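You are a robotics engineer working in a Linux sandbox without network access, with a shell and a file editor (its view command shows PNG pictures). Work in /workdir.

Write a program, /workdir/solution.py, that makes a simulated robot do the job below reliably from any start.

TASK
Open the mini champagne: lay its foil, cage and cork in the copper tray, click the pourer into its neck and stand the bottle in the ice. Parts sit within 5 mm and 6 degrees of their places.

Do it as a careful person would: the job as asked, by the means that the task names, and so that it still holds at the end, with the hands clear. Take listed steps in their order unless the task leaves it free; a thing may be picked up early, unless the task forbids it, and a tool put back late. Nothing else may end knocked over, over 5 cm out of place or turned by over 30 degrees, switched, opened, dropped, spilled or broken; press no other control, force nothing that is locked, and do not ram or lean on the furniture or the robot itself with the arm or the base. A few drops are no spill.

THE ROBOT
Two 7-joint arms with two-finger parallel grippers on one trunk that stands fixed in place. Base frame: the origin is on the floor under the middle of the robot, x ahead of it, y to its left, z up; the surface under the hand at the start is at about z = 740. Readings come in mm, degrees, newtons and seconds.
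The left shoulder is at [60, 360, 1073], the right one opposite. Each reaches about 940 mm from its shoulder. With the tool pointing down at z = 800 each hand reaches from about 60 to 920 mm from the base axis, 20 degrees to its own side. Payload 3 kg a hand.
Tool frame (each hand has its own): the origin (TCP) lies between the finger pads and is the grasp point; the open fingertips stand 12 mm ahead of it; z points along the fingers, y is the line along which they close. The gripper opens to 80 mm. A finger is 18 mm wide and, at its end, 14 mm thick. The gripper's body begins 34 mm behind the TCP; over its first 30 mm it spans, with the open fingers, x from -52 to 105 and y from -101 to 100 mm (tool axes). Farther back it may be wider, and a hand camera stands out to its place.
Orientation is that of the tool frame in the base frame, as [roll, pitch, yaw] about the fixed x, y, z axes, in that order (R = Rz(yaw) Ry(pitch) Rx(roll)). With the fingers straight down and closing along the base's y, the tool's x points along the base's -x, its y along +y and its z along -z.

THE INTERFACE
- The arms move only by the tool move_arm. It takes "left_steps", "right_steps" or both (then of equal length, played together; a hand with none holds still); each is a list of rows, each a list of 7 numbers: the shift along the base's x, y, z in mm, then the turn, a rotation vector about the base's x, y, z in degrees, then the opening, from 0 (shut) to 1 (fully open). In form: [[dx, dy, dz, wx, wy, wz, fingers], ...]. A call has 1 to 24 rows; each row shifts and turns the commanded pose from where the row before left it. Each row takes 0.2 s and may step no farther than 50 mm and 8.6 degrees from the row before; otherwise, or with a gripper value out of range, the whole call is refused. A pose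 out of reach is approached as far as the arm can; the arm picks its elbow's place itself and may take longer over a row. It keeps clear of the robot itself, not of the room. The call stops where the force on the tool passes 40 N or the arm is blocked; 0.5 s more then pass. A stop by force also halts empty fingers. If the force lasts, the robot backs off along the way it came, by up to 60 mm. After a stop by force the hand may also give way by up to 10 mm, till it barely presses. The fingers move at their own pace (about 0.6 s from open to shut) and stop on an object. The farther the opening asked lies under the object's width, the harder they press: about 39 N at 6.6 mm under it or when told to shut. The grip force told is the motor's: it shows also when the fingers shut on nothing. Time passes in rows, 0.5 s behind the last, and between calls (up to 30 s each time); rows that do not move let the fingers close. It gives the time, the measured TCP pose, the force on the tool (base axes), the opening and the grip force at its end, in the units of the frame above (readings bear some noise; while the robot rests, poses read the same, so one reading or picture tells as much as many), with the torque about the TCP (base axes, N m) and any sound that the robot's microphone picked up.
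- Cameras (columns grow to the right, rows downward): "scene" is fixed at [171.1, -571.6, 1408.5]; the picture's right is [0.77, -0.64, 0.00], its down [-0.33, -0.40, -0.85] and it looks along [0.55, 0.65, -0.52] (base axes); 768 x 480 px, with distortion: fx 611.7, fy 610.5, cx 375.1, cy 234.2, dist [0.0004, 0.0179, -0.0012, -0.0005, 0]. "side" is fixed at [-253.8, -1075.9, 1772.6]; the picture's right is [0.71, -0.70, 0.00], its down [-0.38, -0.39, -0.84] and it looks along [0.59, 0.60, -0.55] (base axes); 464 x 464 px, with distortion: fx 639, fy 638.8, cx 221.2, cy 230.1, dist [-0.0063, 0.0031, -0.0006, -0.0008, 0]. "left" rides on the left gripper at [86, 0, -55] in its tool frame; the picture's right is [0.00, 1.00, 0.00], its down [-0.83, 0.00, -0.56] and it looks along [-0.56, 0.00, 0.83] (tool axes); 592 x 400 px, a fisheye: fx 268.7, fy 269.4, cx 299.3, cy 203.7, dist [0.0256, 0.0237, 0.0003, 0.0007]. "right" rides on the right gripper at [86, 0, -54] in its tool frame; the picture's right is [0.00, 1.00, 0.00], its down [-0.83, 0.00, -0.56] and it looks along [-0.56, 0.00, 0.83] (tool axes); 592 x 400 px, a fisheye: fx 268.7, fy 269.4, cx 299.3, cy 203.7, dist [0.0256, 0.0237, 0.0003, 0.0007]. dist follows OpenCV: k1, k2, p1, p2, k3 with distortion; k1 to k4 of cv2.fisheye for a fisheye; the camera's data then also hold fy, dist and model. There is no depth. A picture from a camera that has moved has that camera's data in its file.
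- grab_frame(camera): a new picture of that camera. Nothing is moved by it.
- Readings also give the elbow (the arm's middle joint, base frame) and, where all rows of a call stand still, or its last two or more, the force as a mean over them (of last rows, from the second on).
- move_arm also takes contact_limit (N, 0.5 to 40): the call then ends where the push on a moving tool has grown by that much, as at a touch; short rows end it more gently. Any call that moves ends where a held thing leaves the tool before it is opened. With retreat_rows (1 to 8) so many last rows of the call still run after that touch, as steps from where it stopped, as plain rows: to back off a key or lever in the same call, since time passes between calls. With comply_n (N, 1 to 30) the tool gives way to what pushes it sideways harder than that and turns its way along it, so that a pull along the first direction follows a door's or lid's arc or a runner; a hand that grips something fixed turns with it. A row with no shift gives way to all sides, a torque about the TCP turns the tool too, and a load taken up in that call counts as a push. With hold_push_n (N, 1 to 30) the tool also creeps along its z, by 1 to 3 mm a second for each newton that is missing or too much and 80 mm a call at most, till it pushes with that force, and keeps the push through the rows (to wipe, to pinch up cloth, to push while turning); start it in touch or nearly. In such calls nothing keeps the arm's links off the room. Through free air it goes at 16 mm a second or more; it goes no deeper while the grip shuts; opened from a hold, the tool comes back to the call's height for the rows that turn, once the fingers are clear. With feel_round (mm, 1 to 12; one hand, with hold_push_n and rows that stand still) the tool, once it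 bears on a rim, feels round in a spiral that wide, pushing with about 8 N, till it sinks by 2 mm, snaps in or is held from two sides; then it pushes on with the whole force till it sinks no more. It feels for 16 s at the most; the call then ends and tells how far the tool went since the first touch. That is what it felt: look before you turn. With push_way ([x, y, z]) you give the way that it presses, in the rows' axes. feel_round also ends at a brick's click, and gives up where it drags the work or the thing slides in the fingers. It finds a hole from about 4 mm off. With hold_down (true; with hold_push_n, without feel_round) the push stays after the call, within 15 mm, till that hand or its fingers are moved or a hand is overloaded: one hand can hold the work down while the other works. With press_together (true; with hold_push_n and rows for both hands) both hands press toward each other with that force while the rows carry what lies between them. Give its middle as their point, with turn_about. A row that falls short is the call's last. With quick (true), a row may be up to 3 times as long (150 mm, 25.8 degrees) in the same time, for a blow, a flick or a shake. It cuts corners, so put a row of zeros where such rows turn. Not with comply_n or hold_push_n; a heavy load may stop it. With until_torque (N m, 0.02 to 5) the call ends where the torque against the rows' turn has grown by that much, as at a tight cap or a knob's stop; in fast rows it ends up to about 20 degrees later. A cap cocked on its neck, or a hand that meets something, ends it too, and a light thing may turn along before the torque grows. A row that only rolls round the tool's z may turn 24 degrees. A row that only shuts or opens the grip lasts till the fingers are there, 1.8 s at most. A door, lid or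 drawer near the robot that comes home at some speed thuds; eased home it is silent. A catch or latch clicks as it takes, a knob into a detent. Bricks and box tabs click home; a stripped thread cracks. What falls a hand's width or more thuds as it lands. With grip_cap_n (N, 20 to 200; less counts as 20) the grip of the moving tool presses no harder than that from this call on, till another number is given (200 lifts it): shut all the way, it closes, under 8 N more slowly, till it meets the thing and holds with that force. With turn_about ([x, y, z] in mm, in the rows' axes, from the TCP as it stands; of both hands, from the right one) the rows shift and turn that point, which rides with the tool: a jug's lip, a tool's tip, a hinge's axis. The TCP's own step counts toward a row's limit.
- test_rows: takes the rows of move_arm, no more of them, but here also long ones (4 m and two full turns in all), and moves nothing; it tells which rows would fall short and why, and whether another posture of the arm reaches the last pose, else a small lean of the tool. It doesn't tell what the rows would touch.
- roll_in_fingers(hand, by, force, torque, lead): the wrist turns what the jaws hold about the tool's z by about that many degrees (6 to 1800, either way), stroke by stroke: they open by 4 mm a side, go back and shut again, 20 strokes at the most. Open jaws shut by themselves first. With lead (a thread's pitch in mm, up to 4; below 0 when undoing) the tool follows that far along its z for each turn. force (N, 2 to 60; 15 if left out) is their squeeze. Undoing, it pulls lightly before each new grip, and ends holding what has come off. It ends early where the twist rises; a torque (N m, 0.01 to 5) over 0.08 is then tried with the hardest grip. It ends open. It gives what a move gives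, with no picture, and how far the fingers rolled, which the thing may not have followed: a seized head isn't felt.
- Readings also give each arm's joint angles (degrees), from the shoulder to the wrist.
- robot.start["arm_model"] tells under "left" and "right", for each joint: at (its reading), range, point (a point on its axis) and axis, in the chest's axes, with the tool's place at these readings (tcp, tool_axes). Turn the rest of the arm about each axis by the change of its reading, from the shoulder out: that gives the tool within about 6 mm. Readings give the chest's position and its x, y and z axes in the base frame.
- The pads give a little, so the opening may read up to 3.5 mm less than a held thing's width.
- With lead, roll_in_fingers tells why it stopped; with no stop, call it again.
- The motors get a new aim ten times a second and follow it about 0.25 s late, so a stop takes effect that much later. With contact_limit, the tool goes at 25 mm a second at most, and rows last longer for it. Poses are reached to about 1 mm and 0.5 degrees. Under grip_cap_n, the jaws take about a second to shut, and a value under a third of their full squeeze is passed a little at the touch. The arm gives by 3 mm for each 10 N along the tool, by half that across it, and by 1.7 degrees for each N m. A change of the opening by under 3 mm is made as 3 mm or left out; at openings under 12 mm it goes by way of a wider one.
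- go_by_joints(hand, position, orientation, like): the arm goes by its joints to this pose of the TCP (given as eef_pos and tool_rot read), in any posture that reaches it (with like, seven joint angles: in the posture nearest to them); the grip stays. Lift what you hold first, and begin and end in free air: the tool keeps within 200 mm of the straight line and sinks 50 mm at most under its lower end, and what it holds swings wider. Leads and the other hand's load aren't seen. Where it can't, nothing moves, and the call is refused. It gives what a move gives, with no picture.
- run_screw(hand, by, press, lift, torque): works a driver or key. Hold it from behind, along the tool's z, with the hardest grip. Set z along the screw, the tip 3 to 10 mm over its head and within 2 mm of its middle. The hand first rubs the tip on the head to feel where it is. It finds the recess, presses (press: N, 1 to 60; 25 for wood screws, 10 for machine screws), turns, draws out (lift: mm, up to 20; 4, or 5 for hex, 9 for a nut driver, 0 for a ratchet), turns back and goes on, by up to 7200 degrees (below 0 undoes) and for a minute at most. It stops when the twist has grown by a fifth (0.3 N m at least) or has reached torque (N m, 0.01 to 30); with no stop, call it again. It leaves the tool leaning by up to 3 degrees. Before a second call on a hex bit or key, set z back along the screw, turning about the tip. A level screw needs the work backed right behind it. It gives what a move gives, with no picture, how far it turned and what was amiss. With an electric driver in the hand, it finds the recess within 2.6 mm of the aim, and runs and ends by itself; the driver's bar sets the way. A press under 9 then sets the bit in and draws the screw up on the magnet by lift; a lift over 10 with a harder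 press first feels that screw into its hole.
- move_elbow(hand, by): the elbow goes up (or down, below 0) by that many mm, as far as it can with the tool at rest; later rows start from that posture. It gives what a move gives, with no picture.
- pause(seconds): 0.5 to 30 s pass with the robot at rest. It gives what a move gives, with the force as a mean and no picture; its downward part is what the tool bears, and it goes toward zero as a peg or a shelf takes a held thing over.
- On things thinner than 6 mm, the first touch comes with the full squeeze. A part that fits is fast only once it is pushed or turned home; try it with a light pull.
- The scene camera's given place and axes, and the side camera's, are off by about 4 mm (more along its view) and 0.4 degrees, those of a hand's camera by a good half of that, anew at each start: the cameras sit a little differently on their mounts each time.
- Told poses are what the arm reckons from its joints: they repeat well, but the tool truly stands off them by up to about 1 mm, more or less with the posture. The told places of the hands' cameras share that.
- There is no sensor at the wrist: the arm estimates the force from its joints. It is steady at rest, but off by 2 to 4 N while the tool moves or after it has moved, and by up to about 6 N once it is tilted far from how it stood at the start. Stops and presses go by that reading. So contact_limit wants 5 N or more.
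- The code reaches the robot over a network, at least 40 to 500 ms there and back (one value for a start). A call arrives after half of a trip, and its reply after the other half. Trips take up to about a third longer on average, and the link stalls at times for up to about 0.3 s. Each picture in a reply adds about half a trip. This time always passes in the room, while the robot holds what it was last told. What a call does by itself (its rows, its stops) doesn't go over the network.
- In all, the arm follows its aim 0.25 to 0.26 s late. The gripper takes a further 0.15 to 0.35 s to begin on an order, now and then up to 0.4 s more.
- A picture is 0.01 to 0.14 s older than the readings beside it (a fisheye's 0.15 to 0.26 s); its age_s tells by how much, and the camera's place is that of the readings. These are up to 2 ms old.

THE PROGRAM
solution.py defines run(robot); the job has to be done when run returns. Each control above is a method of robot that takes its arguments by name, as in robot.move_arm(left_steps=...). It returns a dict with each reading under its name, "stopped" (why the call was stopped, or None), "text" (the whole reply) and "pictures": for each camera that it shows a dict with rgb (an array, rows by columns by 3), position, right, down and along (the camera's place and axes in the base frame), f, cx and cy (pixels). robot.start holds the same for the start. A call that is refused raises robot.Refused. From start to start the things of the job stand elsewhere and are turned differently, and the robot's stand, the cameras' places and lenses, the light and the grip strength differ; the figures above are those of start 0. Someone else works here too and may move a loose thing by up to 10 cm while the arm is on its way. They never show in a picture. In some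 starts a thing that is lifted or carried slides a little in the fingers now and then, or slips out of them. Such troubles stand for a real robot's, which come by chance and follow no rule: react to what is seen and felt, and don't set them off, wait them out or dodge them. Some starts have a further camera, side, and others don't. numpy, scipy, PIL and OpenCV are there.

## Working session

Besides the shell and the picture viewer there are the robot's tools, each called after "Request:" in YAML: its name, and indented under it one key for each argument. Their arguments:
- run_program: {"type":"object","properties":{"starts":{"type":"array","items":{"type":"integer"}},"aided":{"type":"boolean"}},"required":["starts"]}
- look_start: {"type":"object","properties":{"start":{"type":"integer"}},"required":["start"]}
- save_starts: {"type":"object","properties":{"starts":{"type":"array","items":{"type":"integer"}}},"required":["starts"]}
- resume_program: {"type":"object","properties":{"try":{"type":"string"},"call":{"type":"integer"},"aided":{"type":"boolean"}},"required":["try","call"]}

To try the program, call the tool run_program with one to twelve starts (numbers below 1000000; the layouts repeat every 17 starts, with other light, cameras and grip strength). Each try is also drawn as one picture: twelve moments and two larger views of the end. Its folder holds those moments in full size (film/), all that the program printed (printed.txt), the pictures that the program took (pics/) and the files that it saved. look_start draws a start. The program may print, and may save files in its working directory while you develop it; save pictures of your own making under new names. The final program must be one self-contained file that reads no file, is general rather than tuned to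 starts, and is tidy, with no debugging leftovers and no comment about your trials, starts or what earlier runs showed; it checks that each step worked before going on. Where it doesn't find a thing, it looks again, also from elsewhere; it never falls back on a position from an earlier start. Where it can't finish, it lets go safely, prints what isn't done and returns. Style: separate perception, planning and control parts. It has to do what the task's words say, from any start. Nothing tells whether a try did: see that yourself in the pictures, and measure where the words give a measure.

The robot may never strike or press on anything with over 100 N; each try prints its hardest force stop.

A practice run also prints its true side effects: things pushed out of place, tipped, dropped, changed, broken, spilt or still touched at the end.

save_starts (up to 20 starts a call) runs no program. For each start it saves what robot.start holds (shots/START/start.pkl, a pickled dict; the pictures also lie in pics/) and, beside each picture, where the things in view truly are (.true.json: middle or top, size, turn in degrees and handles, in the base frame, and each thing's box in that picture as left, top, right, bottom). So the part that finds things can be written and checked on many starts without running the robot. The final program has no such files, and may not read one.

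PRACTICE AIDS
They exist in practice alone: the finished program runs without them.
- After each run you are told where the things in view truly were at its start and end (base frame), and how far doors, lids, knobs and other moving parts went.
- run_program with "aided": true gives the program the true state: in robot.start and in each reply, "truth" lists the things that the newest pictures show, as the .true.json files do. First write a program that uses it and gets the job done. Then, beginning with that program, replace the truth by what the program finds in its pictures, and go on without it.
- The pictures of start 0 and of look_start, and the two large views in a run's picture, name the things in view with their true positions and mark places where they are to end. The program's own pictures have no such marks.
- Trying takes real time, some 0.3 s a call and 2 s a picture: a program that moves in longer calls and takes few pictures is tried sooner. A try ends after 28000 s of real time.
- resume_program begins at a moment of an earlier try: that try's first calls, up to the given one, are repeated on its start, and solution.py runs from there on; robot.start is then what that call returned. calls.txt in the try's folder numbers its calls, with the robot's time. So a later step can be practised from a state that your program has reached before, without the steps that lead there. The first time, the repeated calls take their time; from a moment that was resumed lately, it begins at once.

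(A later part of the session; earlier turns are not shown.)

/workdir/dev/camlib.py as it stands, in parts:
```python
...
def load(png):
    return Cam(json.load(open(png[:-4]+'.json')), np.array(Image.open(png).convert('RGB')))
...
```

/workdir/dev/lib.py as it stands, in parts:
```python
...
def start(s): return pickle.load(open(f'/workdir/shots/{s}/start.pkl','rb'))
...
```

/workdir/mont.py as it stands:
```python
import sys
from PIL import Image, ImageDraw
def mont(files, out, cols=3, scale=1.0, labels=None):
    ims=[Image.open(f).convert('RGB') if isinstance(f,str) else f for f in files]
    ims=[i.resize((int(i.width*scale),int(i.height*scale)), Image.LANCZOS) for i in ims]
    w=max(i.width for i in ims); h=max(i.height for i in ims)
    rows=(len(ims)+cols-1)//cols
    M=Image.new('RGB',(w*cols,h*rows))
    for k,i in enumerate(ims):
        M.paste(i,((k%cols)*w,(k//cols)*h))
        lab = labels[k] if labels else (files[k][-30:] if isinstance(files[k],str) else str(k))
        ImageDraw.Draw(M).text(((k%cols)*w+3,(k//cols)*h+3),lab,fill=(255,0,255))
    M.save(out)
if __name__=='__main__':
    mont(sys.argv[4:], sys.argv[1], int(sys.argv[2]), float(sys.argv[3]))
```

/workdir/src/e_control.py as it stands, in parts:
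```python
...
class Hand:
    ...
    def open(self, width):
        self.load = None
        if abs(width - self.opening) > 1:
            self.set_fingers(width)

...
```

```bash
cd /workdir && sed -n 288,496p src/d_plan.py
```

```text
        slide = min((self.height - height for height in fitting), key=abs, default=0)
        return replace(self, held=self.held @ Pose(UP * slide))


@dataclass(eq=False)
class Goal:
    """The poses at which a thing may be put, in the frame of the thing `anchor` (or of the robot)."""
    places: Pose
    costs: np.ndarray   # for each place, and for each of SPINS by which the thing is turned off it
    rise: float         # from how far above it the thing is lowered
    anchor: object = None
    leans: tuple = ()   # ways in which it may be let go leaning: angles across and along the closing line


@dataclass
class Transfer:
    """How a thing is taken for the way to a goal."""
    load: Load
    goal: Goal
    pick: Pose
    posture: np.ndarray     # of the arm as it waits and looks before the pick
    cost: float


def travel(first, last):
    """The cost of going from one posture to another; a wrist that has to flip over makes it dear."""
    return np.sum(((last - first) / (300, 300, 300, 300, 150, 300, 280)) ** 2, -1)


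def leant(tools, shape, places, lean):
    """Tool poses that tip a standing thing over the edge of its lower end."""
    along = unit(tools.axes[..., 1] * (1, 1, 0))
    way = unit(lean[0] * np.cross(along, UP) + lean[1] * along)
    end = 0 if places.flat().z[0, 2] > 0 else -1
    pivot = places.at + places.z * shape.heights[end] + shape.radii[end] * way
    return Pose(pivot, turn(np.cross(UP, way) * np.hypot(*lean))) @ tools.shifted(-pivot)


class Planner:
    """Finds motions for one arm among the given solids."""

    def __init__(self, arm, solids, frames=None):
        self.arm, self.solids, self.frames = arm, solids + [arm.column], frames or {}

    def places(self, goal):
        return self.frames.get(goal.anchor, Pose()) @ goal.places

    def arm_gap(self, postures):
        centres, radii = self.arm.links(postures)
        gaps = [centres[..., 2] - TABLE] + [solid.distance(centres) for solid in self.solids]
        berths = [(solid.distance(centres[..., -2:, :]) - BERTHS).min(-1) for solid in self.solids if solid.pad]
        return np.min([(np.min(gaps, axis=0) - radii).min(-1), *berths], axis=0)

    def outreach(self, postures):
        """How deep the arm reaches into the room at the robot's sides."""
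        centres, radii = self.arm.links(postures)
        return np.max([radii - side.distance(centres) for side in SIDES], axis=(0, -1))

    def rate(self, tools, width):
        """The cost of each tool pose, and a posture for it."""
        cost, postures = np.full(len(tools), np.inf), np.zeros((len(tools), 7))
        free = np.linalg.norm(backed(tools, 207).at - self.arm.shoulder, axis=1) < 820
        if free.any():
            cost[free] = crowding(hand_gap(self.solids, tools[free], width))
        free = np.isfinite(cost)
        if free.any():
            postures[free], strain = self.arm.solve(tools[free])
            cost[free] += strain + crowding(self.arm_gap(postures[free]) / 2)
            cost[free] += crowding(LEAST_GAP - self.outreach(postures[free]) / 4)
        return cost, postures

    def follow(self, joints, path, width, load=None, spare=0.0):
        """The cost of a path from this posture, and the posture at its end."""
        if not path:
            return 0.0, joints
        postures, cost = self.arm.track(joints, path)
        if postures is None:
            return np.inf, None
        tools = join(path)
        gap = min(hand_gap(self.solids, tools, width).min(), self.arm_gap(postures).min() / 2)
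        if load:
            gap = min(gap, load.gap(self.solids, tools).min())
        if self.outreach(postures).max() > max(self.outreach(joints), 0):
            return np.inf, None
        return cost + crowding(gap - spare), postures[-1]

    def route(self, joints, start, goal, width, load=None):
        """The lowest good way through the air: its cost, its poses and the posture at its end."""
        best = np.inf, None, None
        spin = wrap(bearing(goal.axes[:, 1]) - bearing(start.axes[:, 1]))
        low, high = sorted((start.at[2], goal.at[2]))
        for long_way in (False, True)[:1 + (abs(spin) > 50)]:
            for height in (low, (low + high) / 2, high, high + 40, high + 100, high + 170):
                a, b = at_least(start, height), at_least(goal, height)
                path = sweep(start, a) + sweep(a, b, long_way) + sweep(b, goal)
                cost, posture = self.follow(joints, path, width, load, spare=1.5)
                cost += (height - low) / 400 + long_way * 0.3
                if cost < best[0]:
                    best = cost, path, posture
                if best[0] < (height - low) / 400 + 0.5:
                    return best
        return best

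    def swing_clear(self, joints, goal, width):
        """Whether the arm can go straight by its joints from one posture to the other."""
        if self.arm.strain(goal) >= 2:
            return False
        postures = np.linspace(joints, goal, 3 + int(np.abs(goal - joints).max() / 4))
        tools, outreach = self.arm.forward(postures)[0], self.outreach(postures)
        straight = np.linspace(tools.at[0], tools.at[-1], len(postures))
        return (np.linalg.norm(tools.at - straight, axis=1).max() < 170
                and tools.at[:, 2].min() > straight[:, 2].min() - 35
                and outreach.max() < max(outreach[0] + 1, 0)
                and self.arm_gap(postures).min() > SWING_GAP and hand_gap(self.solids, tools, width).min() > SWING_GAP)

    def swings(self, first, last, width, choices):
        """Postures by which the arm can swing from one posture to the other, or None; `choices` stops are tried."""
        if self.swing_clear(first, last, width):
            return [last]
        chance = np.random.default_rng(0)
        stops = first + chance.uniform(-0.1, 1.1, (1500, 1)) * (last - first)
        stops += chance.normal(0, (30, 15, 8, 15, 20, 15, 15), (1500, 7))
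        stops += chance.normal(0, 25, (1500, 1)) * (1, 0, -1, 0, 0, 0, 0)
        stops = stops[np.isfinite(self.arm.strain(stops)) & (self.outreach(stops) < max(self.outreach(first), 0))]
        stops = stops[np.argsort(np.linalg.norm(stops - first, axis=1) + np.linalg.norm(stops - last, axis=1))]
        early, late = [], []
        for stop in stops[:choices]:
            leaves, arrives = self.swing_clear(first, stop, width), self.swing_clear(stop, last, width)
            if leaves and arrives:
                return [stop, last]
            for a, b in [(stop, b) for b in late[:8] if leaves] + [(a, stop) for a in early[:8] if arrives]:
                if self.swing_clear(a, b, width):
                    return [a, b, last]
            early += [stop] * int(leaves)
            late += [stop] * int(arrives)

    def ways_out(self, joints, width):
        """Paths from this posture into free air, each with the posture at its end."""
        tool = self.arm.forward(joints)[0]
        home = unit((self.arm.shoulder - tool.at) * (1, 1, 0))
        for height, back in ((220, 0), (280, 0), (280, 70), (160, 0), (340, 70),
                             (220, 100), (340, 150), (280, -70), (0, 0)):
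            high = at_least(tool, TABLE + height)
            end = high.shifted(back * home)
            if hand_gap(self.solids, end[None], width)[0] > SWING_GAP:
                for path in (sweep(tool, high) + sweep(high, end), sweep(tool, end)):
                    cost, posture = self.follow(joints, path, width)
                    if cost < np.inf and self.arm_gap(posture) > SWING_GAP:
                        yield path, posture
                        break

    def retreat(self, joints, width):
        """The short straight path that takes an empty hand into the freest air."""
        tool, best = self.arm.forward(joints)[0], (-np.inf, [])
        for way in unit(lattice((0, -1, 1), (0, -1, 1), (0, 1))):
            path = sweep(tool, tool.shifted(80 * way)) or [tool]
            cost, posture = self.follow(joints, path, width)
            if cost < np.inf:
                room = min(self.arm_gap(posture), 80) + 2 * hand_gap(self.solids, path[-1][None], width)[0]
                room += min(150, *(solid.distance(path[-1].at) for solid in self.solids))
                best = max(best, (room / 40 - cost - self.arm.strain(posture), path), key=lambda choice: choice[0])
        return best[1]

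    def journey(self, joints, posture, width):
        """How an empty hand gets into a posture: legs that are lists of poses, or postures to swing to."""
        if self.arm.swing and joints[1] < 1:
            # The elbow is behind the shoulder; it comes over the top while the arm is turned inward.
            stops = [np.array([*arm, 0, 70, joints[6]]) for arm in ((-15, -20, 78, 128), (77, 3, -5, 124))]
            if all(self.swing_clear(a, b, width) for a, b in zip([joints] + stops, stops)):
                return stops + self.journey(stops[-1], posture, width)
        start, goal = self.arm.forward(joints)[0], self.arm.forward(posture)[0]
        cost, path, reached = self.route(joints, start, goal, width)
        if cost < 2.5 and np.abs(reached - posture).max() < (8 if self.arm.swing else 20):
            return [path]
        pairs = list(product(*[islice(self.ways_out(end, width), 3) for end in (joints, posture)]))
        for choices in (0, 500):
            for (leaving, first), (arriving, last) in pairs[::4] if choices else pairs:
                if stops := self.swings(first, last, width, choices):
                    return [leaving, *stops, arriving[-2::-1] + [goal]]
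        if path is None:
            raise NoWay(f'the {self.arm.side} arm has no clear way')
        return [path]

    def stations(self, tools, width):
        """Costs and postures for tool poses by thing, by spin about the thing's axis and by hold.

        Where the thing lies on its side, only the spins with a level closing line count.
        """
        slant = np.abs(tools.axes[..., 2, 1])
        level = (slant < slant.min(1, keepdims=True) + 0.02) & (tools.z[..., 2] < 0.05)
        costs, postures = np.full(level.shape, np.inf), np.zeros(level.shape + (7,))
        costs[level], postures[level] = self.rate(tools[level], width)
        costs += 0.5 * (1 + tools.z[..., 2])
        if self.arm.side == 'left':     # it comes from its own side and leaves the middle to the right arm
            costs += 3 * (1 - tools.z @ towards(-55))
        return costs, postures

    def pickings(self, things, held, grip):
        tools = things[:, None, None] @ SPINS[:, None] @ held.inverse()
        costs, postures = self.stations(tools, grip.opening)
        return tools, costs + np.array(grip.spin_costs)[:, None], postures

    def placings(self, shape, held, goal, width):
        """Tool poses, costs and postures at a goal, by place and lean, by spin and by hold; and the place of each."""
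        places = self.places(goal)[:, None, None]
        level = places @ SPINS[:, None] @ held.inverse()
        variants = [level] + [leant(level, shape, places, lean) for lean in goal.leans]
        tools = Pose(np.concatenate([v.at for v in variants]), np.concatenate([v.axes for v in variants]))
        leaning = np.repeat([0] + [0.2 + np.hypot(*lean) / 14 for lean in goal.leans], len(places))
```

```bash
cd /workdir && cat src/e_control.py
```

```text
# ======================================================================================
# Control
# ======================================================================================

MOST_ROWS = 24
STILL = np.zeros(6)
TOUCH = 7.0     # the force that tells of a touch, safely above the noise of a moving arm


class Setback(Exception):
    """A step has not had its effect, but may be tried again."""


def shift_row(shift):
    return np.append(shift, np.zeros(3))


def roll_pitch_yaw(axes):
    yaw = bearing(axes[:, 0])
    rest = about(UP, -yaw) @ axes
    roll, pitch = np.degrees([np.arctan2(-rest[1, 2], rest[1, 1]), np.arctan2(-rest[2, 0], rest[0, 0])])
    return [float(roll), float(pitch), float(yaw)]


class Rig:
    """The link to the robot, with its latest readings and the sounds that it has picked up."""

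    def __init__(self, robot):
        self.robot, self.reading, self.sounds = robot, robot.start, ''

    def call(self, control, **arguments):
        """Runs a control and returns why it was stopped, if it was."""
        try:
            self.reading = getattr(self.robot, control)(**arguments)
        except self.robot.Refused as refusal:
            raise Setback(f'{control} was refused: {refusal}') from refusal
        self.sounds += ' '.join(line for line in self.reading['text'].splitlines() if line.startswith('heard'))
        return self.reading['stopped']

    @property
    def pops(self):
        """How often a push fit has been heard to come off."""
        return self.sounds.count('pop')

    @property
    def clicked(self):
        """Whether a push fit has been heard to go home since one last came off."""
        return self.sounds.rfind('snap') > self.sounds.rfind('pop')

    def picture(self, camera):
        self.call('pause', seconds=0.5)     # pictures are older than the poses told with them
        return self.robot.grab_frame(camera=camera)['pictures'][camera]


class Hand:
    """Drives one arm with its gripper and camera."""

    def __init__(self, rig, side):
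        self.rig, self.side = rig, side
        self.arm = Arm(rig.robot.start, side)
        self.opening = self.width   # as asked of the fingers
        self.load = None
        self.mount_error = Pose()

    def read(self, name):
        return np.array(self.rig.reading[f'{self.side}_{name}'], float)

    @property
    def tool(self):
        return Pose(self.read('eef_pos'), Rotation.from_euler('xyz', self.read('tool_rot'), degrees=True).as_matrix())

    @property
    def joints(self):
        return self.read('joint angles')

    @property
    def width(self):
        return float(self.read('width'))

    @property
    def holding(self):
        return self.read('grip_force') > 1 and self.width > 8

    def solids(self):
        return self.arm.solids(self.joints, self.width)

    def calibrate(self):
        self.open(FULL_OPENING)
        picture = self.rig.picture(self.side)
        self.mount_error = calibrate_camera(picture, self.tool)

    def look(self):
        picture = self.rig.picture(self.side)
        return View(picture, self.mount_error, hand_solids(self.tool, self.width))

    def play(self, steps, **options):
        rows = [[*map(float, step), min(self.opening / FULL_OPENING, 1.0)] for step in steps]
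        return self.rig.call('move_arm', **{f'{self.side}_steps': rows}, **options)

    def set_fingers(self, opening, **options):
        """Asks for an opening, and waits till the fingers are there or have come to rest on something."""
        self.opening, before = opening, np.inf
        for _ in range(4):
            self.play([STILL], **options)
            if min(abs(self.width - opening), abs(self.width - before)) < 0.7:
                break
            before = self.width

    def grip_lightly(self, width):
        """Seeks the opening at which the fingers just hold. They make no small steps, so each try starts from wider."""
        opening = width - 0.6
        for _ in range(10):
            self.set_fingers(opening + 8)
            self.set_fingers(opening)
            force = self.read('grip_force')
            if 2 < force < 7.5:
                break
            opening += 0.3 if force > 2 else -0.4

    def open(self, width):
        self.load = None
        if abs(width - self.opening) > 1:
            self.set_fingers(width)

    def follow(self, path, **options):
        """Runs along a path, and returns why it was stopped, if it was."""
        while path:
            path = sweep(self.tool, path[0]) + path[1:]
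            poses, path = join([self.tool] + path[:MOST_ROWS]), path[MOST_ROWS:]
            if len(poses) > 1 and (stopped := self.play(np.hstack(poses[:-1].step_to(poses[1:])), **options)):
                return stopped
            if not self.tool.near(poses[-1], 12, 4):
                return 'the pose is out of reach'

    def move(self, path):
        if stopped := self.follow(path):
            self.arm.shunned.append(self.joints)
            raise Setback(f'the {self.side} arm was stopped: {stopped}')

    def move_to(self, goal, step=ROW_SHIFT):
        self.move(sweep(self.tool, goal, shift=step))

    def settle(self, goal):
        """Moves to a pose in free air as closely as the arm can."""
        for _ in range(2):
            if not self.tool.near(goal, 1, 0.7):
                self.move_to(goal, 15)

    def feel_to(self, goal, step=5.0, force=TOUCH):
        """Moves slowly towards a pose, and tells whether a touch ended the move."""
        return bool(self.follow(sweep(self.tool, goal, shift=step), contact_limit=force))

    def swing(self, posture):
        tool = self.arm.forward(posture)[0]
        self.arm.shunned.append(posture)    # unless the arm gets there
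        if stopped := self.rig.call('go_by_joints', hand=self.side, position=tool.at.tolist(),
                                    orientation=roll_pitch_yaw(tool.axes), like=posture.tolist()):
            raise Setback(f'the {self.side} arm was stopped: {stopped}')
        self.arm.shunned.pop()

    def leave(self, grip):
        """Opens, and backs off from what the fingers held."""
        self.open(grip.opening)
        raised = self.tool.shifted(grip.slide_off * UP)
        self.move(sweep(self.tool, raised, shift=6) + sweep(raised, backed(self.tool, grip.standoff), shift=12))

    def loosen(self):
        """Pulls straight up in short steps, and tells whether what the fingers hold came off its seat."""
        pops = self.rig.pops
        for step in range(8):
            if self.play([shift_row(1.5 * UP)] * 2) or not self.holding:
                break
            if self.rig.pops > pops or (step > 1 and self.read('force')[2] > -TOUCH):
                return True
        return False

    def lift(self, goal):
        """Pulls straight up to a pose, slowly at first, and tells whether the load came along."""
        for _ in range(3):      # a light grip may be told as lost while it still holds
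            slow = self.tool.shifted(UP * min(goal.at[2] - self.tool.at[2], 30))
            stopped = self.follow(sweep(self.tool, slow, shift=3) + sweep(slow, goal, shift=10))
            free = self.holding and self.read('force')[2] > -15
            if not (stopped and free):
                return free
        return False

    def lower(self, release):
        """Lowers the load till it bears on something, and tells how far above the release that is."""
        slow = release.shifted((most_slide(self.load.shape) + 2) * UP)
        if self.tool.at[2] < slow.at[2] + 1 or not self.feel_to(slow):
            before = np.inf
            while self.tool.at[2] < before - 1.5:    # an early touch counts once it repeats
                before = self.tool.at[2]
                if not self.feel_to(release.shifted(-1.2 * UP), 1.2, 5) or self.tool.at[2] < release.at[2] + 3:
                    break
        return self.tool.at[2] - release.at[2]

    def set_down(self, release):
        start, early = self.tool, self.lower(release)
        if early > most_slide(self.load.shape):
            self.move_to(start, 10)
            raise Setback(f'the {self.load.shape.name} met something on its way down')
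        return early

    def press_home(self, forces):
        """Pushes down, harder each time, and tells whether a click was heard."""
        for force in forces:
            self.play([STILL] * 10, hold_push_n=force, push_way=[0, 0, -1])
            if self.rig.clicked:
                break
        self.ease()
        return self.rig.clicked

    def feel_round(self):
        """Feels for a hole under the load, which bears on its rim, and tells whether the load sank in."""
        height = self.tool.at[2]
        self.play([STILL] * 10, hold_push_n=8, push_way=[0, 0, -1], feel_round=6)
        self.ease()
        return self.tool.at[2] < height - 6

    def ease(self):
        """Raises the arm's aim until the tool no longer presses down."""
        for _ in range(8):
            push = self.read('force')[2]
            if push < 3:
                break
            self.play([shift_row(UP * min(0.4 * push, 4)), STILL, STILL])
```

```bash
cd /workdir && cat src/f_job.py
```

```text
# ======================================================================================
# The job
# ======================================================================================

MOST_MOVES = 10     # for one thing, with all regrips and second tries
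WELL_PLACED, STILL_PLACED, IN_THE_WELL = 3.2, 3.9, 12.0     # the well in the ice centres the bottle by itself
SURVEY_POINTS = np.array([(x, y, TABLE) for x, y in ((650, 0), (400, -50), (650, -300), (650, 220),
                                                     (850, -100), (400, -330), (400, 200))])
ASLANT = unit(RING + 1.7 * UP)
SIDESTEPS = 130 * towards(np.arange(0.0, 360.0, 45.0))
PARKED = Pose((540, -390, 1080), hand_frame(35, 0))


def persevere(step, tries=3):
    """Runs a step, again after a setback."""
    for _ in range(tries - 1):
        try:
            return step()
        except Setback as setback:
            print(f'Trying again, since {setback}.')
    return step()


class Job:
    """The left hand holds the bottle; the right hand fetches and places everything."""

    def __init__(self, robot):
        self.rig, self.scene = Rig(robot), Scene()
        self.left, self.right = Hand(self.rig, 'left'), Hand(self.rig, 'right')
        self.slips = Counter()

    def steps(self):
        return [('find the bottle, the pourer and the tray', self.survey),
                ('bring the tray within reach', self.draw_tray_near),
                ('take hold of the bottle', self.hold_bottle),
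                ('lay the foil in the tray', lambda: self.lay(FOIL)),
                ('lay the cage in the tray', lambda: self.lay(CAGE)),
                ('lay the cork in the tray', lambda: self.lay(CORK)),
                ('click the pourer into the neck', self.fit_pourer),
                ('put right what has been moved in the tray', self.review_parts),
                ('stand the bottle in the ice', self.chill_bottle),
                ('see that the pourer still holds', self.secure_pourer),
                ('see that the parts are in place', self.check_tray),
                ('move the hands clear', self.park)]

    # Getting about

    def other(self, hand):
        return self.right if hand is self.left else self.left

    def planner(self, hand, *without):
        return Planner(hand.arm, self.scene.solids(*without) + self.other(hand).solids(), self.scene.frames())

    def spots(self, hand, thing):
        return staging_spots(self.scene, thing, hand.tool.at if hand.load else self.scene.pose(thing).at,
                             hand.arm.shoulder, self.planner(hand, thing).solids)

    def travel(self, hand, posture):
        try:
            for leg in self.planner(hand).journey(hand.joints, posture, hand.opening):
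                if isinstance(leg, list):
                    hand.move(leg)
                else:
                    hand.swing(leg)
        except (NoWay, Setback) as trouble:
            hand.arm.shunned.append(posture)
            with suppress(Setback):
                self.withdraw(hand)
            raise Setback(trouble) from trouble

    def park(self):
        self.travel(self.right, self.right.arm.solve(PARKED[None])[0][0])

    def withdraw(self, hand):
        hand.move(self.planner(hand).retreat(hand.joints, hand.opening))

    # Looking

    def look(self, hand):
        return hand.look().behind(self.other(hand).solids() + (hand.load.solids(hand.tool) if hand.load else []))

    def spot(self, thing, view):
        """Whether the view shows the thing at its known place or, if it is large enough to tell, anywhere else."""
        if thing in self.scene.poses and self.scene.confirm(thing, view):
            return True
        return thing not in SMALL and self.scene.find(thing, [view])

    def search(self, thing, focus=None, fronts=UP[None]):
        """Looks for a thing from place after place, first round where it was. Returns the view that shows it."""
        outlooks, views = [(point, 450, UP[None]) for point in SURVEY_POINTS], []
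        if thing in self.scene.poses:
            focus = self.scene.poses[thing].at + 30 * UP if focus is None else focus
            outlooks[:0] = [(focus, 230, ASLANT) if thing in SMALL else (focus, 300, fronts)] * 3
        for target, distance, fronts in outlooks:
            try:
                used = [view.eye for view in views]
                self.travel(self.right, self.planner(self.right).lookout(target, distance, used, fronts))
            except (NoWay, Setback):
                continue
            views.append(self.look(self.right))
            found = self.scene.find(thing, views[-4:]) if thing in SMALL else self.spot(thing, views[-1])
            if TRAY in self.scene.poses:
                self.scene.map_table(views[-1])
            if found:
                return views[-1]
        raise NoWay(f'the {thing.name} is nowhere to be seen')

    def locate(self, thing, view):
        if not self.spot(thing, view):
            self.search(thing)

    def hunt(self, thing):
        """Looks for a small thing that has fallen. It may lie any way up, which shows best from straight above."""
        self.search(thing)
        with suppress(NoWay, Setback):
            self.travel(self.right, self.planner(self.right).lookout(self.scene.pose(thing).at, 230, [], UP[None]))
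        self.scene.find(thing, self.scene.sightings[thing] + [self.look(self.right)])

    def is_placed(self, thing):
        """Whether a thing that was just seen is in its place. In doubt, it is looked at from other sides."""
        sure, limit = (IN_THE_WELL, IN_THE_WELL) if thing is BOTTLE else (WELL_PLACED, STILL_PLACED)
        if self.scene.misplacement(thing) < sure:
            return True
        self.search(thing)
        return self.scene.misplacement(thing) < limit

    def read_label(self):
        """Looks squarely at an edge of the bottle's label, which tells how the bottle and its cage are turned."""
        for _ in range(3):
            if not self.scene.label_is_clear():
                self.search(BOTTLE, fronts=towards(self.scene.pose(BOTTLE).yaw + np.array(LABEL_EDGES)))

    def survey(self):
        for hand in (self.left, self.right):
            hand.calibrate()
        views = [self.look(self.left), self.look(self.right)]
        self.park()
        views.append(self.look(self.right))
        for thing in (TRAY, LEAFLET, STAND, BOTTLE):
            if not self.scene.find(thing, views):
                self.search(thing)
        for view in views:
            self.scene.map_table(view)

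    # Picking and placing

    def approach(self, hand, thing, plan):
        """Brings the hand before a thing, and returns the transfer that `plan` makes for where it is seen then."""
        for _ in range(4):
            transfer, expected = plan(), self.scene.pose(thing)
            if transfer is None:
                raise NoWay(f'there is no way to take the {thing.name}')
            hand.open(transfer.load.grip.opening)
            self.travel(hand, transfer.posture)
            self.locate(self.scene.whole(thing), self.look(hand))
            pick = self.scene.pose(thing) @ transfer.load.held.inverse()
            waiting = backed(pick, transfer.load.grip.standoff)
            if self.scene.pose(thing).near(expected, 5, 8) and hand.tool.near(waiting, 25, 12):
                return replace(transfer, pick=pick)
        raise Setback(f'the {thing.name} is not where it was seen before')

    def pick_up(self, hand, thing, transfer):
        load, grip = replace(transfer.load, base=self.scene.bases.get(thing)), transfer.load.grip
        waiting = backed(transfer.pick, grip.standoff)
        hand.settle(waiting)
        if hand.feel_to(transfer.pick):
            hand.move_to(waiting, 12)
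            raise Setback(f'the fingers met something on their way to the {thing.name}')
        width = grip.width(load.shape, load.height)
        if load.base or not grip.light:
            hand.set_fingers(0, grip_cap_n=grip.squeezes[min(self.slips[thing], len(grip.squeezes) - 1)])
        else:
            hand.grip_lightly(width)
        gripped = hand.width
        there = hand.holding and fits_between(width, gripped)
        if there and not self.pull_off(hand, load, width):
            self.slips[thing] += 1
            hand.leave(grip)
            raise Setback(f'the {thing.name} did not come along with the fingers')
        hand.load = load
        self.scene.take(thing)
        if not there:
            hand.set_fingers(grip.opening)
            raise Setback(f'the {thing.name} is not between the fingers')
        if thing is BOTTLE and hand.width < gripped - 0.9 and self.slips[thing] < 3:
            self.slips[thing] += 1
            hand.set_down(transfer.pick)
            self.let_go(hand, thing)
            raise Setback('the bottle slid down in the fingers')
        if thing is FOIL and load.base and self.rig.pops > 1 and self.cage_is_gone(hand):
            hand.feel_to(transfer.pick.shifted(3 * UP), 3)
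            hand.leave(grip)
            self.scene.seat(FOIL, BOTTLE)
            raise Setback('the cage came along inside the foil')

    def cage_is_gone(self, hand):
        """Looks past the lifted foil at the top of the bottle."""
        start = hand.tool
        steps = -45 * towards(bearing(start.axes @ CAMERA.at) + np.array([0, -45, 45, -90, 90]))
        for path in islice(self.planner(hand).sidesteps(hand.joints, start, hand.load, steps), 1):
            hand.move(path)
        view = self.look(hand)
        hand.move_to(start)
        return cork_is_bare(self.scene.pose(CORK), view)

    def pull_off(self, hand, load, width):
        """Lifts a thing off its seat. One that would be crushed is let go once it is loose, and retaken lightly."""
        pick, gripped, pops = hand.tool, hand.width, self.rig.pops
        if load.base and load.grip.light:
            if not hand.loosen():
                return False
            if self.rig.pops > pops + 1 and hand.width < gripped - 0.7:
                hand.press_home((11, 15, 19))   # a cage that has come loose as well would jam in the dented foil
            hand.set_fingers(load.grip.opening)
            hand.move_to(pick, 5)
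            hand.grip_lightly(width)
        return hand.lift(pick.shifted(load.grip.lift * UP))

    def watch(self, hand, thing):
        """Looks at a thing past the load: from where the hand is, or else from a little aside."""
        start, view = hand.tool, self.look(hand)
        steps = sorted(SIDESTEPS, key=lambda step: -self.scene.share_shown(thing, view, step))
        missed = False
        for path in chain([[]], islice(self.planner(hand).sidesteps(hand.joints, start, hand.load, steps), 3)):
            if path:
                hand.move(path)
                view = self.look(hand)
                hand.move_to(start)
            if self.scene.in_sight(thing, view):
                if self.spot(thing, view):
                    return
                missed = True
        if missed:
            raise Setback(f'the {thing.name} is not to be seen')

    def check_load(self, hand):
        """Feels how the load sits in the fingers. A cage may also have rolled in them, which its wires show."""
        if not hand.holding:
            raise Setback(f'the {hand.load.shape.name} has slipped out of the fingers')
        hand.load = load = hand.load.slid(hand.width)
        if load.shape is CAGE:
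            twist = held_cage_twist(hand.tool @ load.held, hand.look())
            hand.load = replace(load, held=load.held @ Pose(axes=about(UP, twist)))

    def carry(self, hand, goal):
        """Brings the load to above its goal, and returns the tool's pose for letting it go."""
        for _ in range(4):
            place, path = self.planner(hand).delivery(hand.joints, hand.tool, hand.load, goal)
            hand.move(path)
            if goal.anchor:
                self.watch(hand, goal.anchor)
            self.check_load(hand)
            release = self.scene.frames().get(goal.anchor, Pose()) @ place @ hand.load.held.inverse()
            if hand.tool.near(release.shifted(goal.rise * UP), 6, 3.5):
                hand.settle(release.shifted(goal.rise * UP))
                return release
        raise Setback(f'the {hand.load.shape.name} does not come to rest above its place')

    def carry_towards(self, hand, thing, aim, goal):
        """Carries the load to its aim or else to the table. Returns which it was, and the pose for letting it go."""
        with suppress(NoWay):
            return aim, self.carry(hand, aim)
        load, spots = hand.load, self.spots(hand, thing)
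        for stop in stopovers(self.planner(hand), load.shape, hand.tool @ load.held, load.grip, goal, spots):
            with suppress(NoWay):
                return stop, self.carry(hand, stop)
        stop = rest_goal(load.shape, spots)
        return stop, self.carry(hand, stop)

    def let_go(self, hand, thing):
        load = hand.load
        self.scene.put(thing, self.scene.settled(load.shape, hand.tool @ load.held))
        hand.leave(load.grip)

    def put_down(self, hand, thing, release):
        hand.set_down(release)
        if thing is CAGE:       # it may roll as it touches down or is let go
            hand.set_fingers(hand.load.grip.opening)
            pose = self.scene.settled(CAGE, hand.tool @ hand.load.held)
            twist = standing_cage_twist(pose, hand.look())
            hand.load = replace(hand.load, held=hand.tool.inverse() @ pose @ Pose(axes=about(UP, twist)))
        self.let_go(hand, thing)
        self.locate(thing, self.look(hand))

    def recover(self, hand, thing):
        """After a setback: lifts a load that is still held clear, or looks for one that is lost."""
        if hand.holding:
            hand.feel_to(hand.tool.shifted(15 * UP))
        elif hand.load:
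            base = hand.load.base
            self.let_go(hand, thing)
            try:
                if thing in SMALL:
                    self.hunt(thing)
                else:
                    self.locate(thing, self.look(hand))
            except NoWay:
                if not base:
                    raise
                self.scene.seat(thing, base)    # it may have fallen back; the next grip will tell

    def handle(self, hand, thing, goals, plan, finish):
        """Takes a thing to its goal, with regrips and second tries, until `finish` reports that it is in place."""
        hops = 0
        aim = goal = goals(hops)
        for _ in range(MOST_MOVES):
            try:
                if not hand.load:
                    goal = goals(hops)
                    transfer = self.approach(hand, thing, lambda: plan(goal))
                    aim = transfer.goal
                    self.pick_up(hand, thing, transfer)
                aim, release = self.carry_towards(hand, thing, aim, goal)
                hops += 1
                if aim is not goal:
                    self.put_down(hand, thing, release)
                elif finish(release):
                    return
            except Setback as setback:
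                print(f'Trying again, since {setback}.')
                self.recover(hand, thing)
        raise NoWay(f'the {thing.name} does not get to its place')

    def fetch(self, thing, goals, finish):
        def plan(goal):
            if self.left.holding and BOTTLE in (self.scene.whole(thing), goal.anchor):
                self.steady_bottle()
            if thing in (CAGE, BOTTLE) and self.scene.whole(thing) is BOTTLE:
                self.read_label()
            return plan_transfer(self.planner(self.right, thing), self.scene.shape(thing), self.scene.pose(thing),
                                 GRIPS[thing], goal, self.spots(self.right, thing))

        self.handle(self.right, thing, goals, plan, finish)

    def steady_bottle(self):
        """Feels whether the held bottle still stands: a pull on its top may have drawn it up through the fingers."""
        hand, start = self.left, self.left.tool
        if hand.lower(start.shifted(-15 * UP)) < 11.5:
            hand.set_fingers(hand.width + 6)
            self.scene.put(BOTTLE, self.scene.pose(BOTTLE))
        hand.move_to(start, 5)
        if not hand.holding:
            hand.set_fingers(0)

    def slide_tray(self, transfer, place):
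        """Slides the tray over the table by its bucket."""
        hand, held = self.right, transfer.load.held
        hand.settle(backed(transfer.pick, 40))
        if not hand.feel_to(transfer.pick):
            hand.set_fingers(0, grip_cap_n=WALL_GRIP.squeezes[0])
        if hand.holding:
            hand.follow(sweep(hand.tool, place @ held.inverse(), shift=4, angle=2))
            self.scene.put(TRAY, self.scene.settled(TRAY, hand.tool @ held))
        hand.leave(WALL_GRIP)
        self.locate(TRAY, self.look(hand))

    # The steps

    def draw_tray_near(self):
        hand, scene = self.right, self.scene
        place = tray_in_reach(scene, hand.arm)
        for _ in range(4):
            expected = scene.pose(TRAY)
            if place is None or expected.near(place, 4, 3):
                break
            transfer = self.approach(hand, TRAY, lambda: self.planner(hand, TRAY).tow(scene.pose(TRAY), place))
            if scene.pose(TRAY).near(expected, 12, 6):
                self.slide_tray(transfer, place)
            else:
                place = tray_in_reach(scene, hand.arm)
        self.park()

    def hold_bottle(self):
        hand = self.left

        def plan(goal):
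            shape, pose = self.scene.shape(BOTTLE), self.scene.pose(BOTTLE)
            return self.planner(hand, BOTTLE).transfer(shape, pose, BODY_GRIP, goal)

        def finish(release):
            if hand.set_down(release) > 3 or hand.load.height > BODY_GRIP.spots[0][0] + 5:      # it has slid down
                self.let_go(hand, BOTTLE)
                return False
            for opening in (hand.width + 6, 0):     # lets it settle flat on the table
                hand.set_fingers(opening)
            self.check_load(hand)
            self.scene.put(BOTTLE, self.scene.settled(BOTTLE, hand.tool @ hand.load.held))
            return True

        self.handle(hand, BOTTLE, lambda _: work_goal(self.scene, self.right.arm.shoulder), plan, finish)

    def lay(self, thing, keep_yaw=True):
        def finish(release):
            self.put_down(self.right, thing, release)
            return self.is_placed(thing)

        try:
            self.fetch(thing, lambda hops: tray_goal(thing, keep_yaw and thing in (CAGE, BOTTLE) and hops < 4), finish)
        except NoWay:
            if thing is BOTTLE or thing not in self.scene.poses:    # a part that lies astray does not hold up the rest
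                raise

    def fit_pourer(self):
        def finish(release):
            short = self.right.lower(release.shifted(2 * UP))
            if short > most_slide(POURER) or (short > 12 and not self.right.feel_round()):
                raise Setback('the pourer did not find the neck')
            if not self.right.press_home((14, 21, 26, 30)):
                raise Setback('the pourer did not click')
            self.let_go(self.right, POURER)
            self.scene.seat(POURER, BOTTLE)
            return True

        self.fetch(POURER, lambda _: NECK_GOAL, finish)

    def secure_pourer(self):
        if not self.rig.clicked:
            self.fit_pourer()

    def review_parts(self):
        """Puts right the parts that are not in their places, and returns those that still are not."""
        for tries_left in (2, 1, 0):
            view = self.search(TRAY, (self.scene.pose(TRAY) @ IN_TRAY[FOIL]).at)
            for part in PARTS:
                self.locate(part, view)
            astray = [part for part in PARTS if not self.is_placed(part)]
            if not (astray and tries_left):
                return astray
            for part in astray:
                self.lay(part)

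    def check_tray(self):
        if astray := self.review_parts():
            raise NoWay(f'these are not in their places: {", ".join(part.name for part in astray)}')

    def chill_bottle(self):
        if self.left.load:
            self.let_go(self.left, BOTTLE)
        for keep_yaw in (True, True, False):
            self.withdraw(self.left)    # farther each time, should it be in the way
            with suppress(NoWay):
                return self.lay(BOTTLE, keep_yaw)
        raise NoWay('there is no way to bring the bottle into the ice')

    def give_up(self):
        """Stands whatever is held on the table, and moves the hands clear."""
        for hand in (self.right, self.left):
            with suppress(NoWay, Setback):
                if hand.holding and hand is self.right:
                    hand.set_down(self.carry(hand, rest_goal(hand.load.shape, self.spots(hand, hand.load.shape))))
            with suppress(NoWay, Setback):
                if hand.holding:
                    hand.feel_to(hand.tool.shifted(UP * (TABLE - hand.tool.at[2])), 2)
                    hand.leave(hand.load.grip)
                self.withdraw(hand)


def run(robot):
    job = Job(robot)
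    steps = job.steps()
    for index, (_, step) in enumerate(steps):
        try:
            persevere(step)
        except Exception as trouble:    # whatever has gone wrong, the hands let go safely
            job.give_up()
            print(f'Stopped, since {trouble}. Not done: {"; ".join(name for name, _ in steps[index:])}.')
            return
    print('The job is done.')
```

```bash
cd /workdir && sed -n 150,200p runs/077_start194/log.txt | cut -c1-260; cd dev && cat > /tmp/a.py <<'E'
import sys; sys.path.insert(0,'/workdir/dev')
import pickle, numpy as np
st=pickle.load(open('/workdir/shots/0/start.pkl','rb'))
print(np.round(st['arm_model']['right']['range']))
E
python3 /tmp/a.py
```

```text
  #120 218s r J  [747.8 -96.5 960.3] h120 t25 l-0 F[0.9 0.9 0.1] w54.1/0 q[  15   45    1   68   25   75 -113] dq1 
  #121 219s r 2  [747.8 -96.4 911.6] h120 t25 l0 F[0.6 1.2 1.2] w54.1/0 q[  14   49    1   69   25   71 -114]  
  #123 picture 18 right
    confirm bottle True [670.3  38.8 740.4] y-36.7 z[-0. -0.  1.] ERR [ 0.1 -1.3  0.4] yaw 1.3 tilt 0.1/0 (0.2s)
    label_is_clear True (0.0s)
    label_is_clear True (0.0s)
  #124 230s r 1  [747.7 -96.4 911.4] h120 t25 l0 F[0.4 0.6 1.2] w48.1/0 q[  14   49    1   69   25   71 -114]  
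  #125 231s r 1  [747.7 -96.5 911.4] h120 t25 l0 F[0.4 0.8 1.2] w48.1/0 q[  14   49    1   69   25   71 -114]  
    journey [8] (0.0s)
  #126 233s r 8  [682.6  33.5 993.1] h163 t15 l-0 F[ 0.3 -0.5  0.1] w48.1/0 q[  26   49    6   54    7   87 -134]  
  #128 picture 19 right
    confirm bottle True [670.4  38.9 740.2] y-36.7 z[-0. -0.  1.] ERR [ 0.3 -1.2  0.2] yaw 1.3 tilt 0.1/0 (0.3s)
    approach cage cost 3.2 pick [670.3  38.6 944.2] h163 t15 l-0 anchor tray (9.5s)
  #129 237s r 10 {'contact_limit': 7.0} [669.9  39.7 944.8] h163 t15 l0 F[-1.   0.4 -0.2] w48.1/0 q[  28   48    3   63    8   79 -135]  
  #130 239s r 1 {'grip_cap_n': 200} [670.2  39.  944.4] h163 t15 l-0 F[-0.3 -0.1  0.9] w28.6/34 q[  28   48    3   64    8   79 -135]  
  #131 240s r 1 {'grip_cap_n': 200} [670.3  39.  944.4] h163 t15 l-0 F[-0.3  0.   0.8] w28.6/34 q[  28   48    3   64    8   79 -135]  
  #132 243s r 13  [ 670.4   39.  1000.6] h163 t15 l0 F[-0.6  0.6  0.1] w28.6/34 q[  28   46    4   58    8   86 -134]   heard: pop
    delivery 40 (0.3s)
  #133 249s r 24  [ 766.2  -43.1 1000.9] h4 t15 l4 F[ 0.9  0.3 -0.4] w28.6/34 q[ 44  40 -27  80  19  49  11]  
  #134 253s r 17  [814.4 -82.9 875.4] h-76 t15 l6 F[-0.4  0.5  0.8] w28.6/34 q[ 42  69 -40  51  23  65  94]  
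  #136 picture 20 right
    confirm tray True [ 832.1 -179.6  740. ] y83.7 z[0. 0. 1.] ERR [  1.1  -0.6 -48. ] yaw -0.3 tilt 0.0/0 (0.1s)
  #138 picture 21 right
    twist -2.0 err -2.3
  #139 257s r 1  [814.8 -83.6 875. ] h-75 t15 l6 F[-0.5  1.   0.5] w28.6/35 q[ 44  69 -42  52  25  64  91]  
    carry [814.7 -83.1 774.5] h-74 t15 l6 (0.6s)
  #140 260s r 16 {'contact_limit': 7.0} [818.8 -79.8 825.9] h-75 t15 l7 F[-1.1  1.3  1.2] w28.6/33 q[ 42  74 -40  50  26  60  93]  stopped in row 15 (right hand): the arm was blocked; the commanded pose is now the measured one
    lower 51.4 (0.0s)
  #141 262s r 5  [814.9 -83.8 873.9] h-74 t15 l6 F[-0.7 -0.2 -0.7] w28.6/34 q[ 43  68 -41  52  24  64  92]  
  #142 263s r 3 {'contact_limit': 7.0} [814.8 -83.6 889.3] h-74 t15 l6 F[ 0.3  0.7 -0.7] w28.6/34 q[ 43  67 -41  52  24  65  91]  
    delivery 1 (0.2s)
  #143 264s r 1  [815.1 -83.4 875.1] h-74 t15 l6 F[-0.4  0.4  0.5] w28.6/34 q[ 43  69 -40  51  24  65  92]  
  #145 picture 22 right
    confirm tray True [ 832.2 -178.9  740. ] y83.7 z[0. 0. 1.] ERR [  1.2   0.1 -48. ] yaw -0.3 tilt 0.0/0 (0.1s)
  #147 picture 23 right
    twist 1.0 err -1.4
  #148 268s r 1  [814.4 -82.3 874.5] h-75 t15 l6 F[ 0.8  0.9 -0.4] w28.6/34 q[ 43  68 -41  52  24  64  92]  
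    carry [814.8 -82.6 774.5] h-75 t15 l6 (0.5s)
  #149 271s r 16 {'contact_limit': 7.0} [819. -79. 825.] h-76 t15 l7 F[0.  0.9 0.6] w28.6/34 q[ 41  74 -39  48  24  61  94]  stopped in row 15 (right hand): the arm was blocked; the commanded pose is now the measured one
    lower 50.5 (0.0s)
  #150 273s r 5  [814.4 -82.7 873.2] h-75 t15 l6 F[ 0.5  2.  -0.1] w28.6/34 q[ 42  68 -39  51  23  65  93]  
  #151 274s r 3 {'contact_limit': 7.0} [814.5 -82.6 888.8] h-75 t15 l6 F[ 0.3  1.7 -0.5] w28.6/34 q[ 42  67 -40  51  22  66  92]  
    delivery 1 (0.2s)
  #152 275s r 1  [815.  -82.7 874.3] h-75 t15 l6 F[-0.8  1.3 -0.4] w28.6/34 q[ 42  68 -39  52  22  64  93]  
  #154 picture 24 right
    confirm tray True [ 832.5 -178.4  740. ] y83.9 z[0. 0. 1.] ERR [  1.5   0.6 -48. ] yaw -0.1 tilt 0.0/0 (0.1s)
  #156 picture 25 right
    twist 0.0 err -0.8
    carry [814.7 -82.1 774.5] h-75 t15 l6 (0.4s)
  #157 282s r 16 {'contact_limit': 7.0} [819.9 -79.4 824.6] h-76 t15 l8 F[0.7 2.  0.7] w28.6/34 q[ 41  73 -37  49  23  60  95]  stopped in row 15 (right hand): the arm was blocked; the commanded pose is now the measured one
    lower 50.1 (0.0s)
[[-164.  164.]
 [ -99.   99.]
 [-164.  164.]
 [   6.  174.]
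 [-164.  164.]
 [ -33.  179.]
 [-209.  119.]]
```

```bash
cd /workdir && ls runs/077_start194 runs/077_start194/film | head -50; cat dev/lib.py | head -120
```

```text
runs/077_start194:
calls.txt
film
film.png
log.txt
pics
printed.txt
snaps.pkl
solution.py

runs/077_start194/film:
00_0s.png
01_47s.png
02_71s.png
03_87s.png
04_104s.png
05_138s.png
06_163s.png
07_207s.png
08_243s.png
09_286s.png
10_359s.png
11_387s.png
# loads src/*.py as one namespace and adds drawing helpers
import sys,pickle,json,glob,time,os; sys.path.insert(0,'/workdir')
for _f in sorted(glob.glob('/workdir/src/*.py')): exec(compile(open(_f).read(),_f,'exec'))
from PIL import Image
from mont import mont
np.set_printoptions(precision=2,suppress=True,linewidth=200)
def start(s): return pickle.load(open(f'/workdir/shots/{s}/start.pkl','rb'))
def tool_of(st,h): return Pose(st[h+'_eef_pos'],Rotation.from_euler('xyz',st[h+'_tool_rot'],degrees=True).as_matrix())
def truth_of(s):
    T={}
    for c in ('right','left','scene','side'):
        try:
            for t in json.load(open(f'/workdir/shots/{s}/pics/000_{c}.true.json'))['things']: T[t['name']]=t
        except FileNotFoundError: pass
    return T
def pic_of(png):
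    d=json.load(open(png[:-4]+'.json')); d['rgb']=np.array(Image.open(png).convert('RGB')); return d
def draw(v,sets,s=3,crop=True,pad=20,base=None):
    im=cv2.resize((np.clip(v.image if base is None else base,0,1)*255).astype(np.uint8),None,fx=s,fy=s,interpolation=cv2.INTER_CUBIC); U=[]
    for P,col in zip(sets,[(0,255,0),(255,0,255),(0,255,255),(255,0,0),(255,255,0),(0,0,255)]*5):
        px=v.project(P); px=px[v.shows(P,px)]; uv=(px+.5)*s-.5; U.append(uv)
        for u in uv: cv2.circle(im,(int(round(u[0])),int(round(u[1]))),1,col,-1)
    U=np.concatenate(U)
    if crop and len(U): lo=np.maximum(U.min(0)-pad,0).astype(int); hi=(U.max(0)+pad).astype(int); im=im[lo[1]:hi[1],lo[0]:hi[0]]
    return Image.fromarray(im)
def outl(app,pose,v): return pose.place(app.outline(pose,v.eye)[0])
SHAPES={t.name:t for t in (TRAY,LEAFLET,STAND,BOTTLE,FOIL,CAGE,CORK,POURER)}
class Snap:
    """one picture of a run with the program's state before it"""
    def __init__(s,d,st):
        s.d=d; s.st=st; s.side=d['side']; r=d['reading']; s.tool=tool_of(r,s.side); s.width=r[s.side+'_width']; s.truth=d['truth']; s.n=d['n']
        o='left' if s.side=='right' else 'right'
        s.other=Arm(st,o).solids(np.array(r[o+'_joint angles']),r[o+'_width'])
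        s.view=View(d['picture'],Pose(*d['mount']),hand_solids(s.tool,s.width)).behind(s.other)
        s.held=d['load'] and Pose(*d['load'][1]); s.load=d['load'] and SHAPES[d['load'][0]]
    def scene(s):
        sc=Scene(); sc.poses={SHAPES[k]:Pose(*v) for k,v in s.d['poses'].items()}; sc.bases={SHAPES[k]:SHAPES[v] for k,v in s.d['bases'].items()}; sc.bare=s.d['bare'].astype(float); return sc
def rundir(n): return glob.glob(f'/workdir/runs/{n:03d}_*' if isinstance(n,int) else '/workdir/runs/%03d_start%d'%n)[0]
_RUNS={}
def rundata(n):
    if n not in _RUNS:
        if len(_RUNS)>2: _RUNS.clear()
        _RUNS[n]=pickle.load(open(rundir(n)+'/snaps.pkl','rb'))
    return _RUNS[n]
def snap(n,i): d=rundata(n); return Snap(d['snaps'][i-1],d['start'])
def scatter(sets,xr,yr,title='',size=(620,420),lines=()):
    im=np.full((size[1],size[0],3),255,np.uint8)
    def px(x,y): return np.stack([(np.asarray(x)-xr[0])/(xr[1]-xr[0])*size[0],(yr[1]-np.asarray(y))/(yr[1]-yr[0])*size[1]],-1).astype(int)
    for ax,r in enumerate((xr,yr)):
        st=next(s for s in (.25,.5,1,2,5,10,20,50,100) if (r[1]-r[0])/s<17)
        for v in np.arange(np.ceil(r[0]/st)*st,r[1],st):
            a,b=(px(v,yr[0]),px(v,yr[1])) if ax==0 else (px(xr[0],v),px(xr[1],v))
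            cv2.line(im,tuple(map(int,a)),tuple(map(int,b)),(215,215,215) if v else (120,120,120),1); cv2.putText(im,f'{v:g}',(int(a[0])+2,int(a[1])-3),0,.38,(0,0,0))
    for (x,y),col in zip(sets,[(220,0,0),(0,0,220),(0,150,0),(200,120,0),(150,0,150),(0,160,160)]*9):
        for u in px(x,y): cv2.circle(im,tuple(map(int,u)),1,col,-1 if len(x)<1500 else 0) if len(x)<1500 else (0<=u[0]<size[0] and 0<=u[1]<size[1] and im.__setitem__((u[1],u[0]),col))
    for x,y in lines: cv2.polylines(im,[px(x,y).astype(np.int32)],False,(0,0,0),1)
    cv2.putText(im,title,(60,14),0,.5,(0,0,0)); return Image.fromarray(im)
def all_snaps(runs):
    for run in runs:
        for i in range(3,len(rundata(run)['snaps'])+1): yield run,i,snap(run,i)
```

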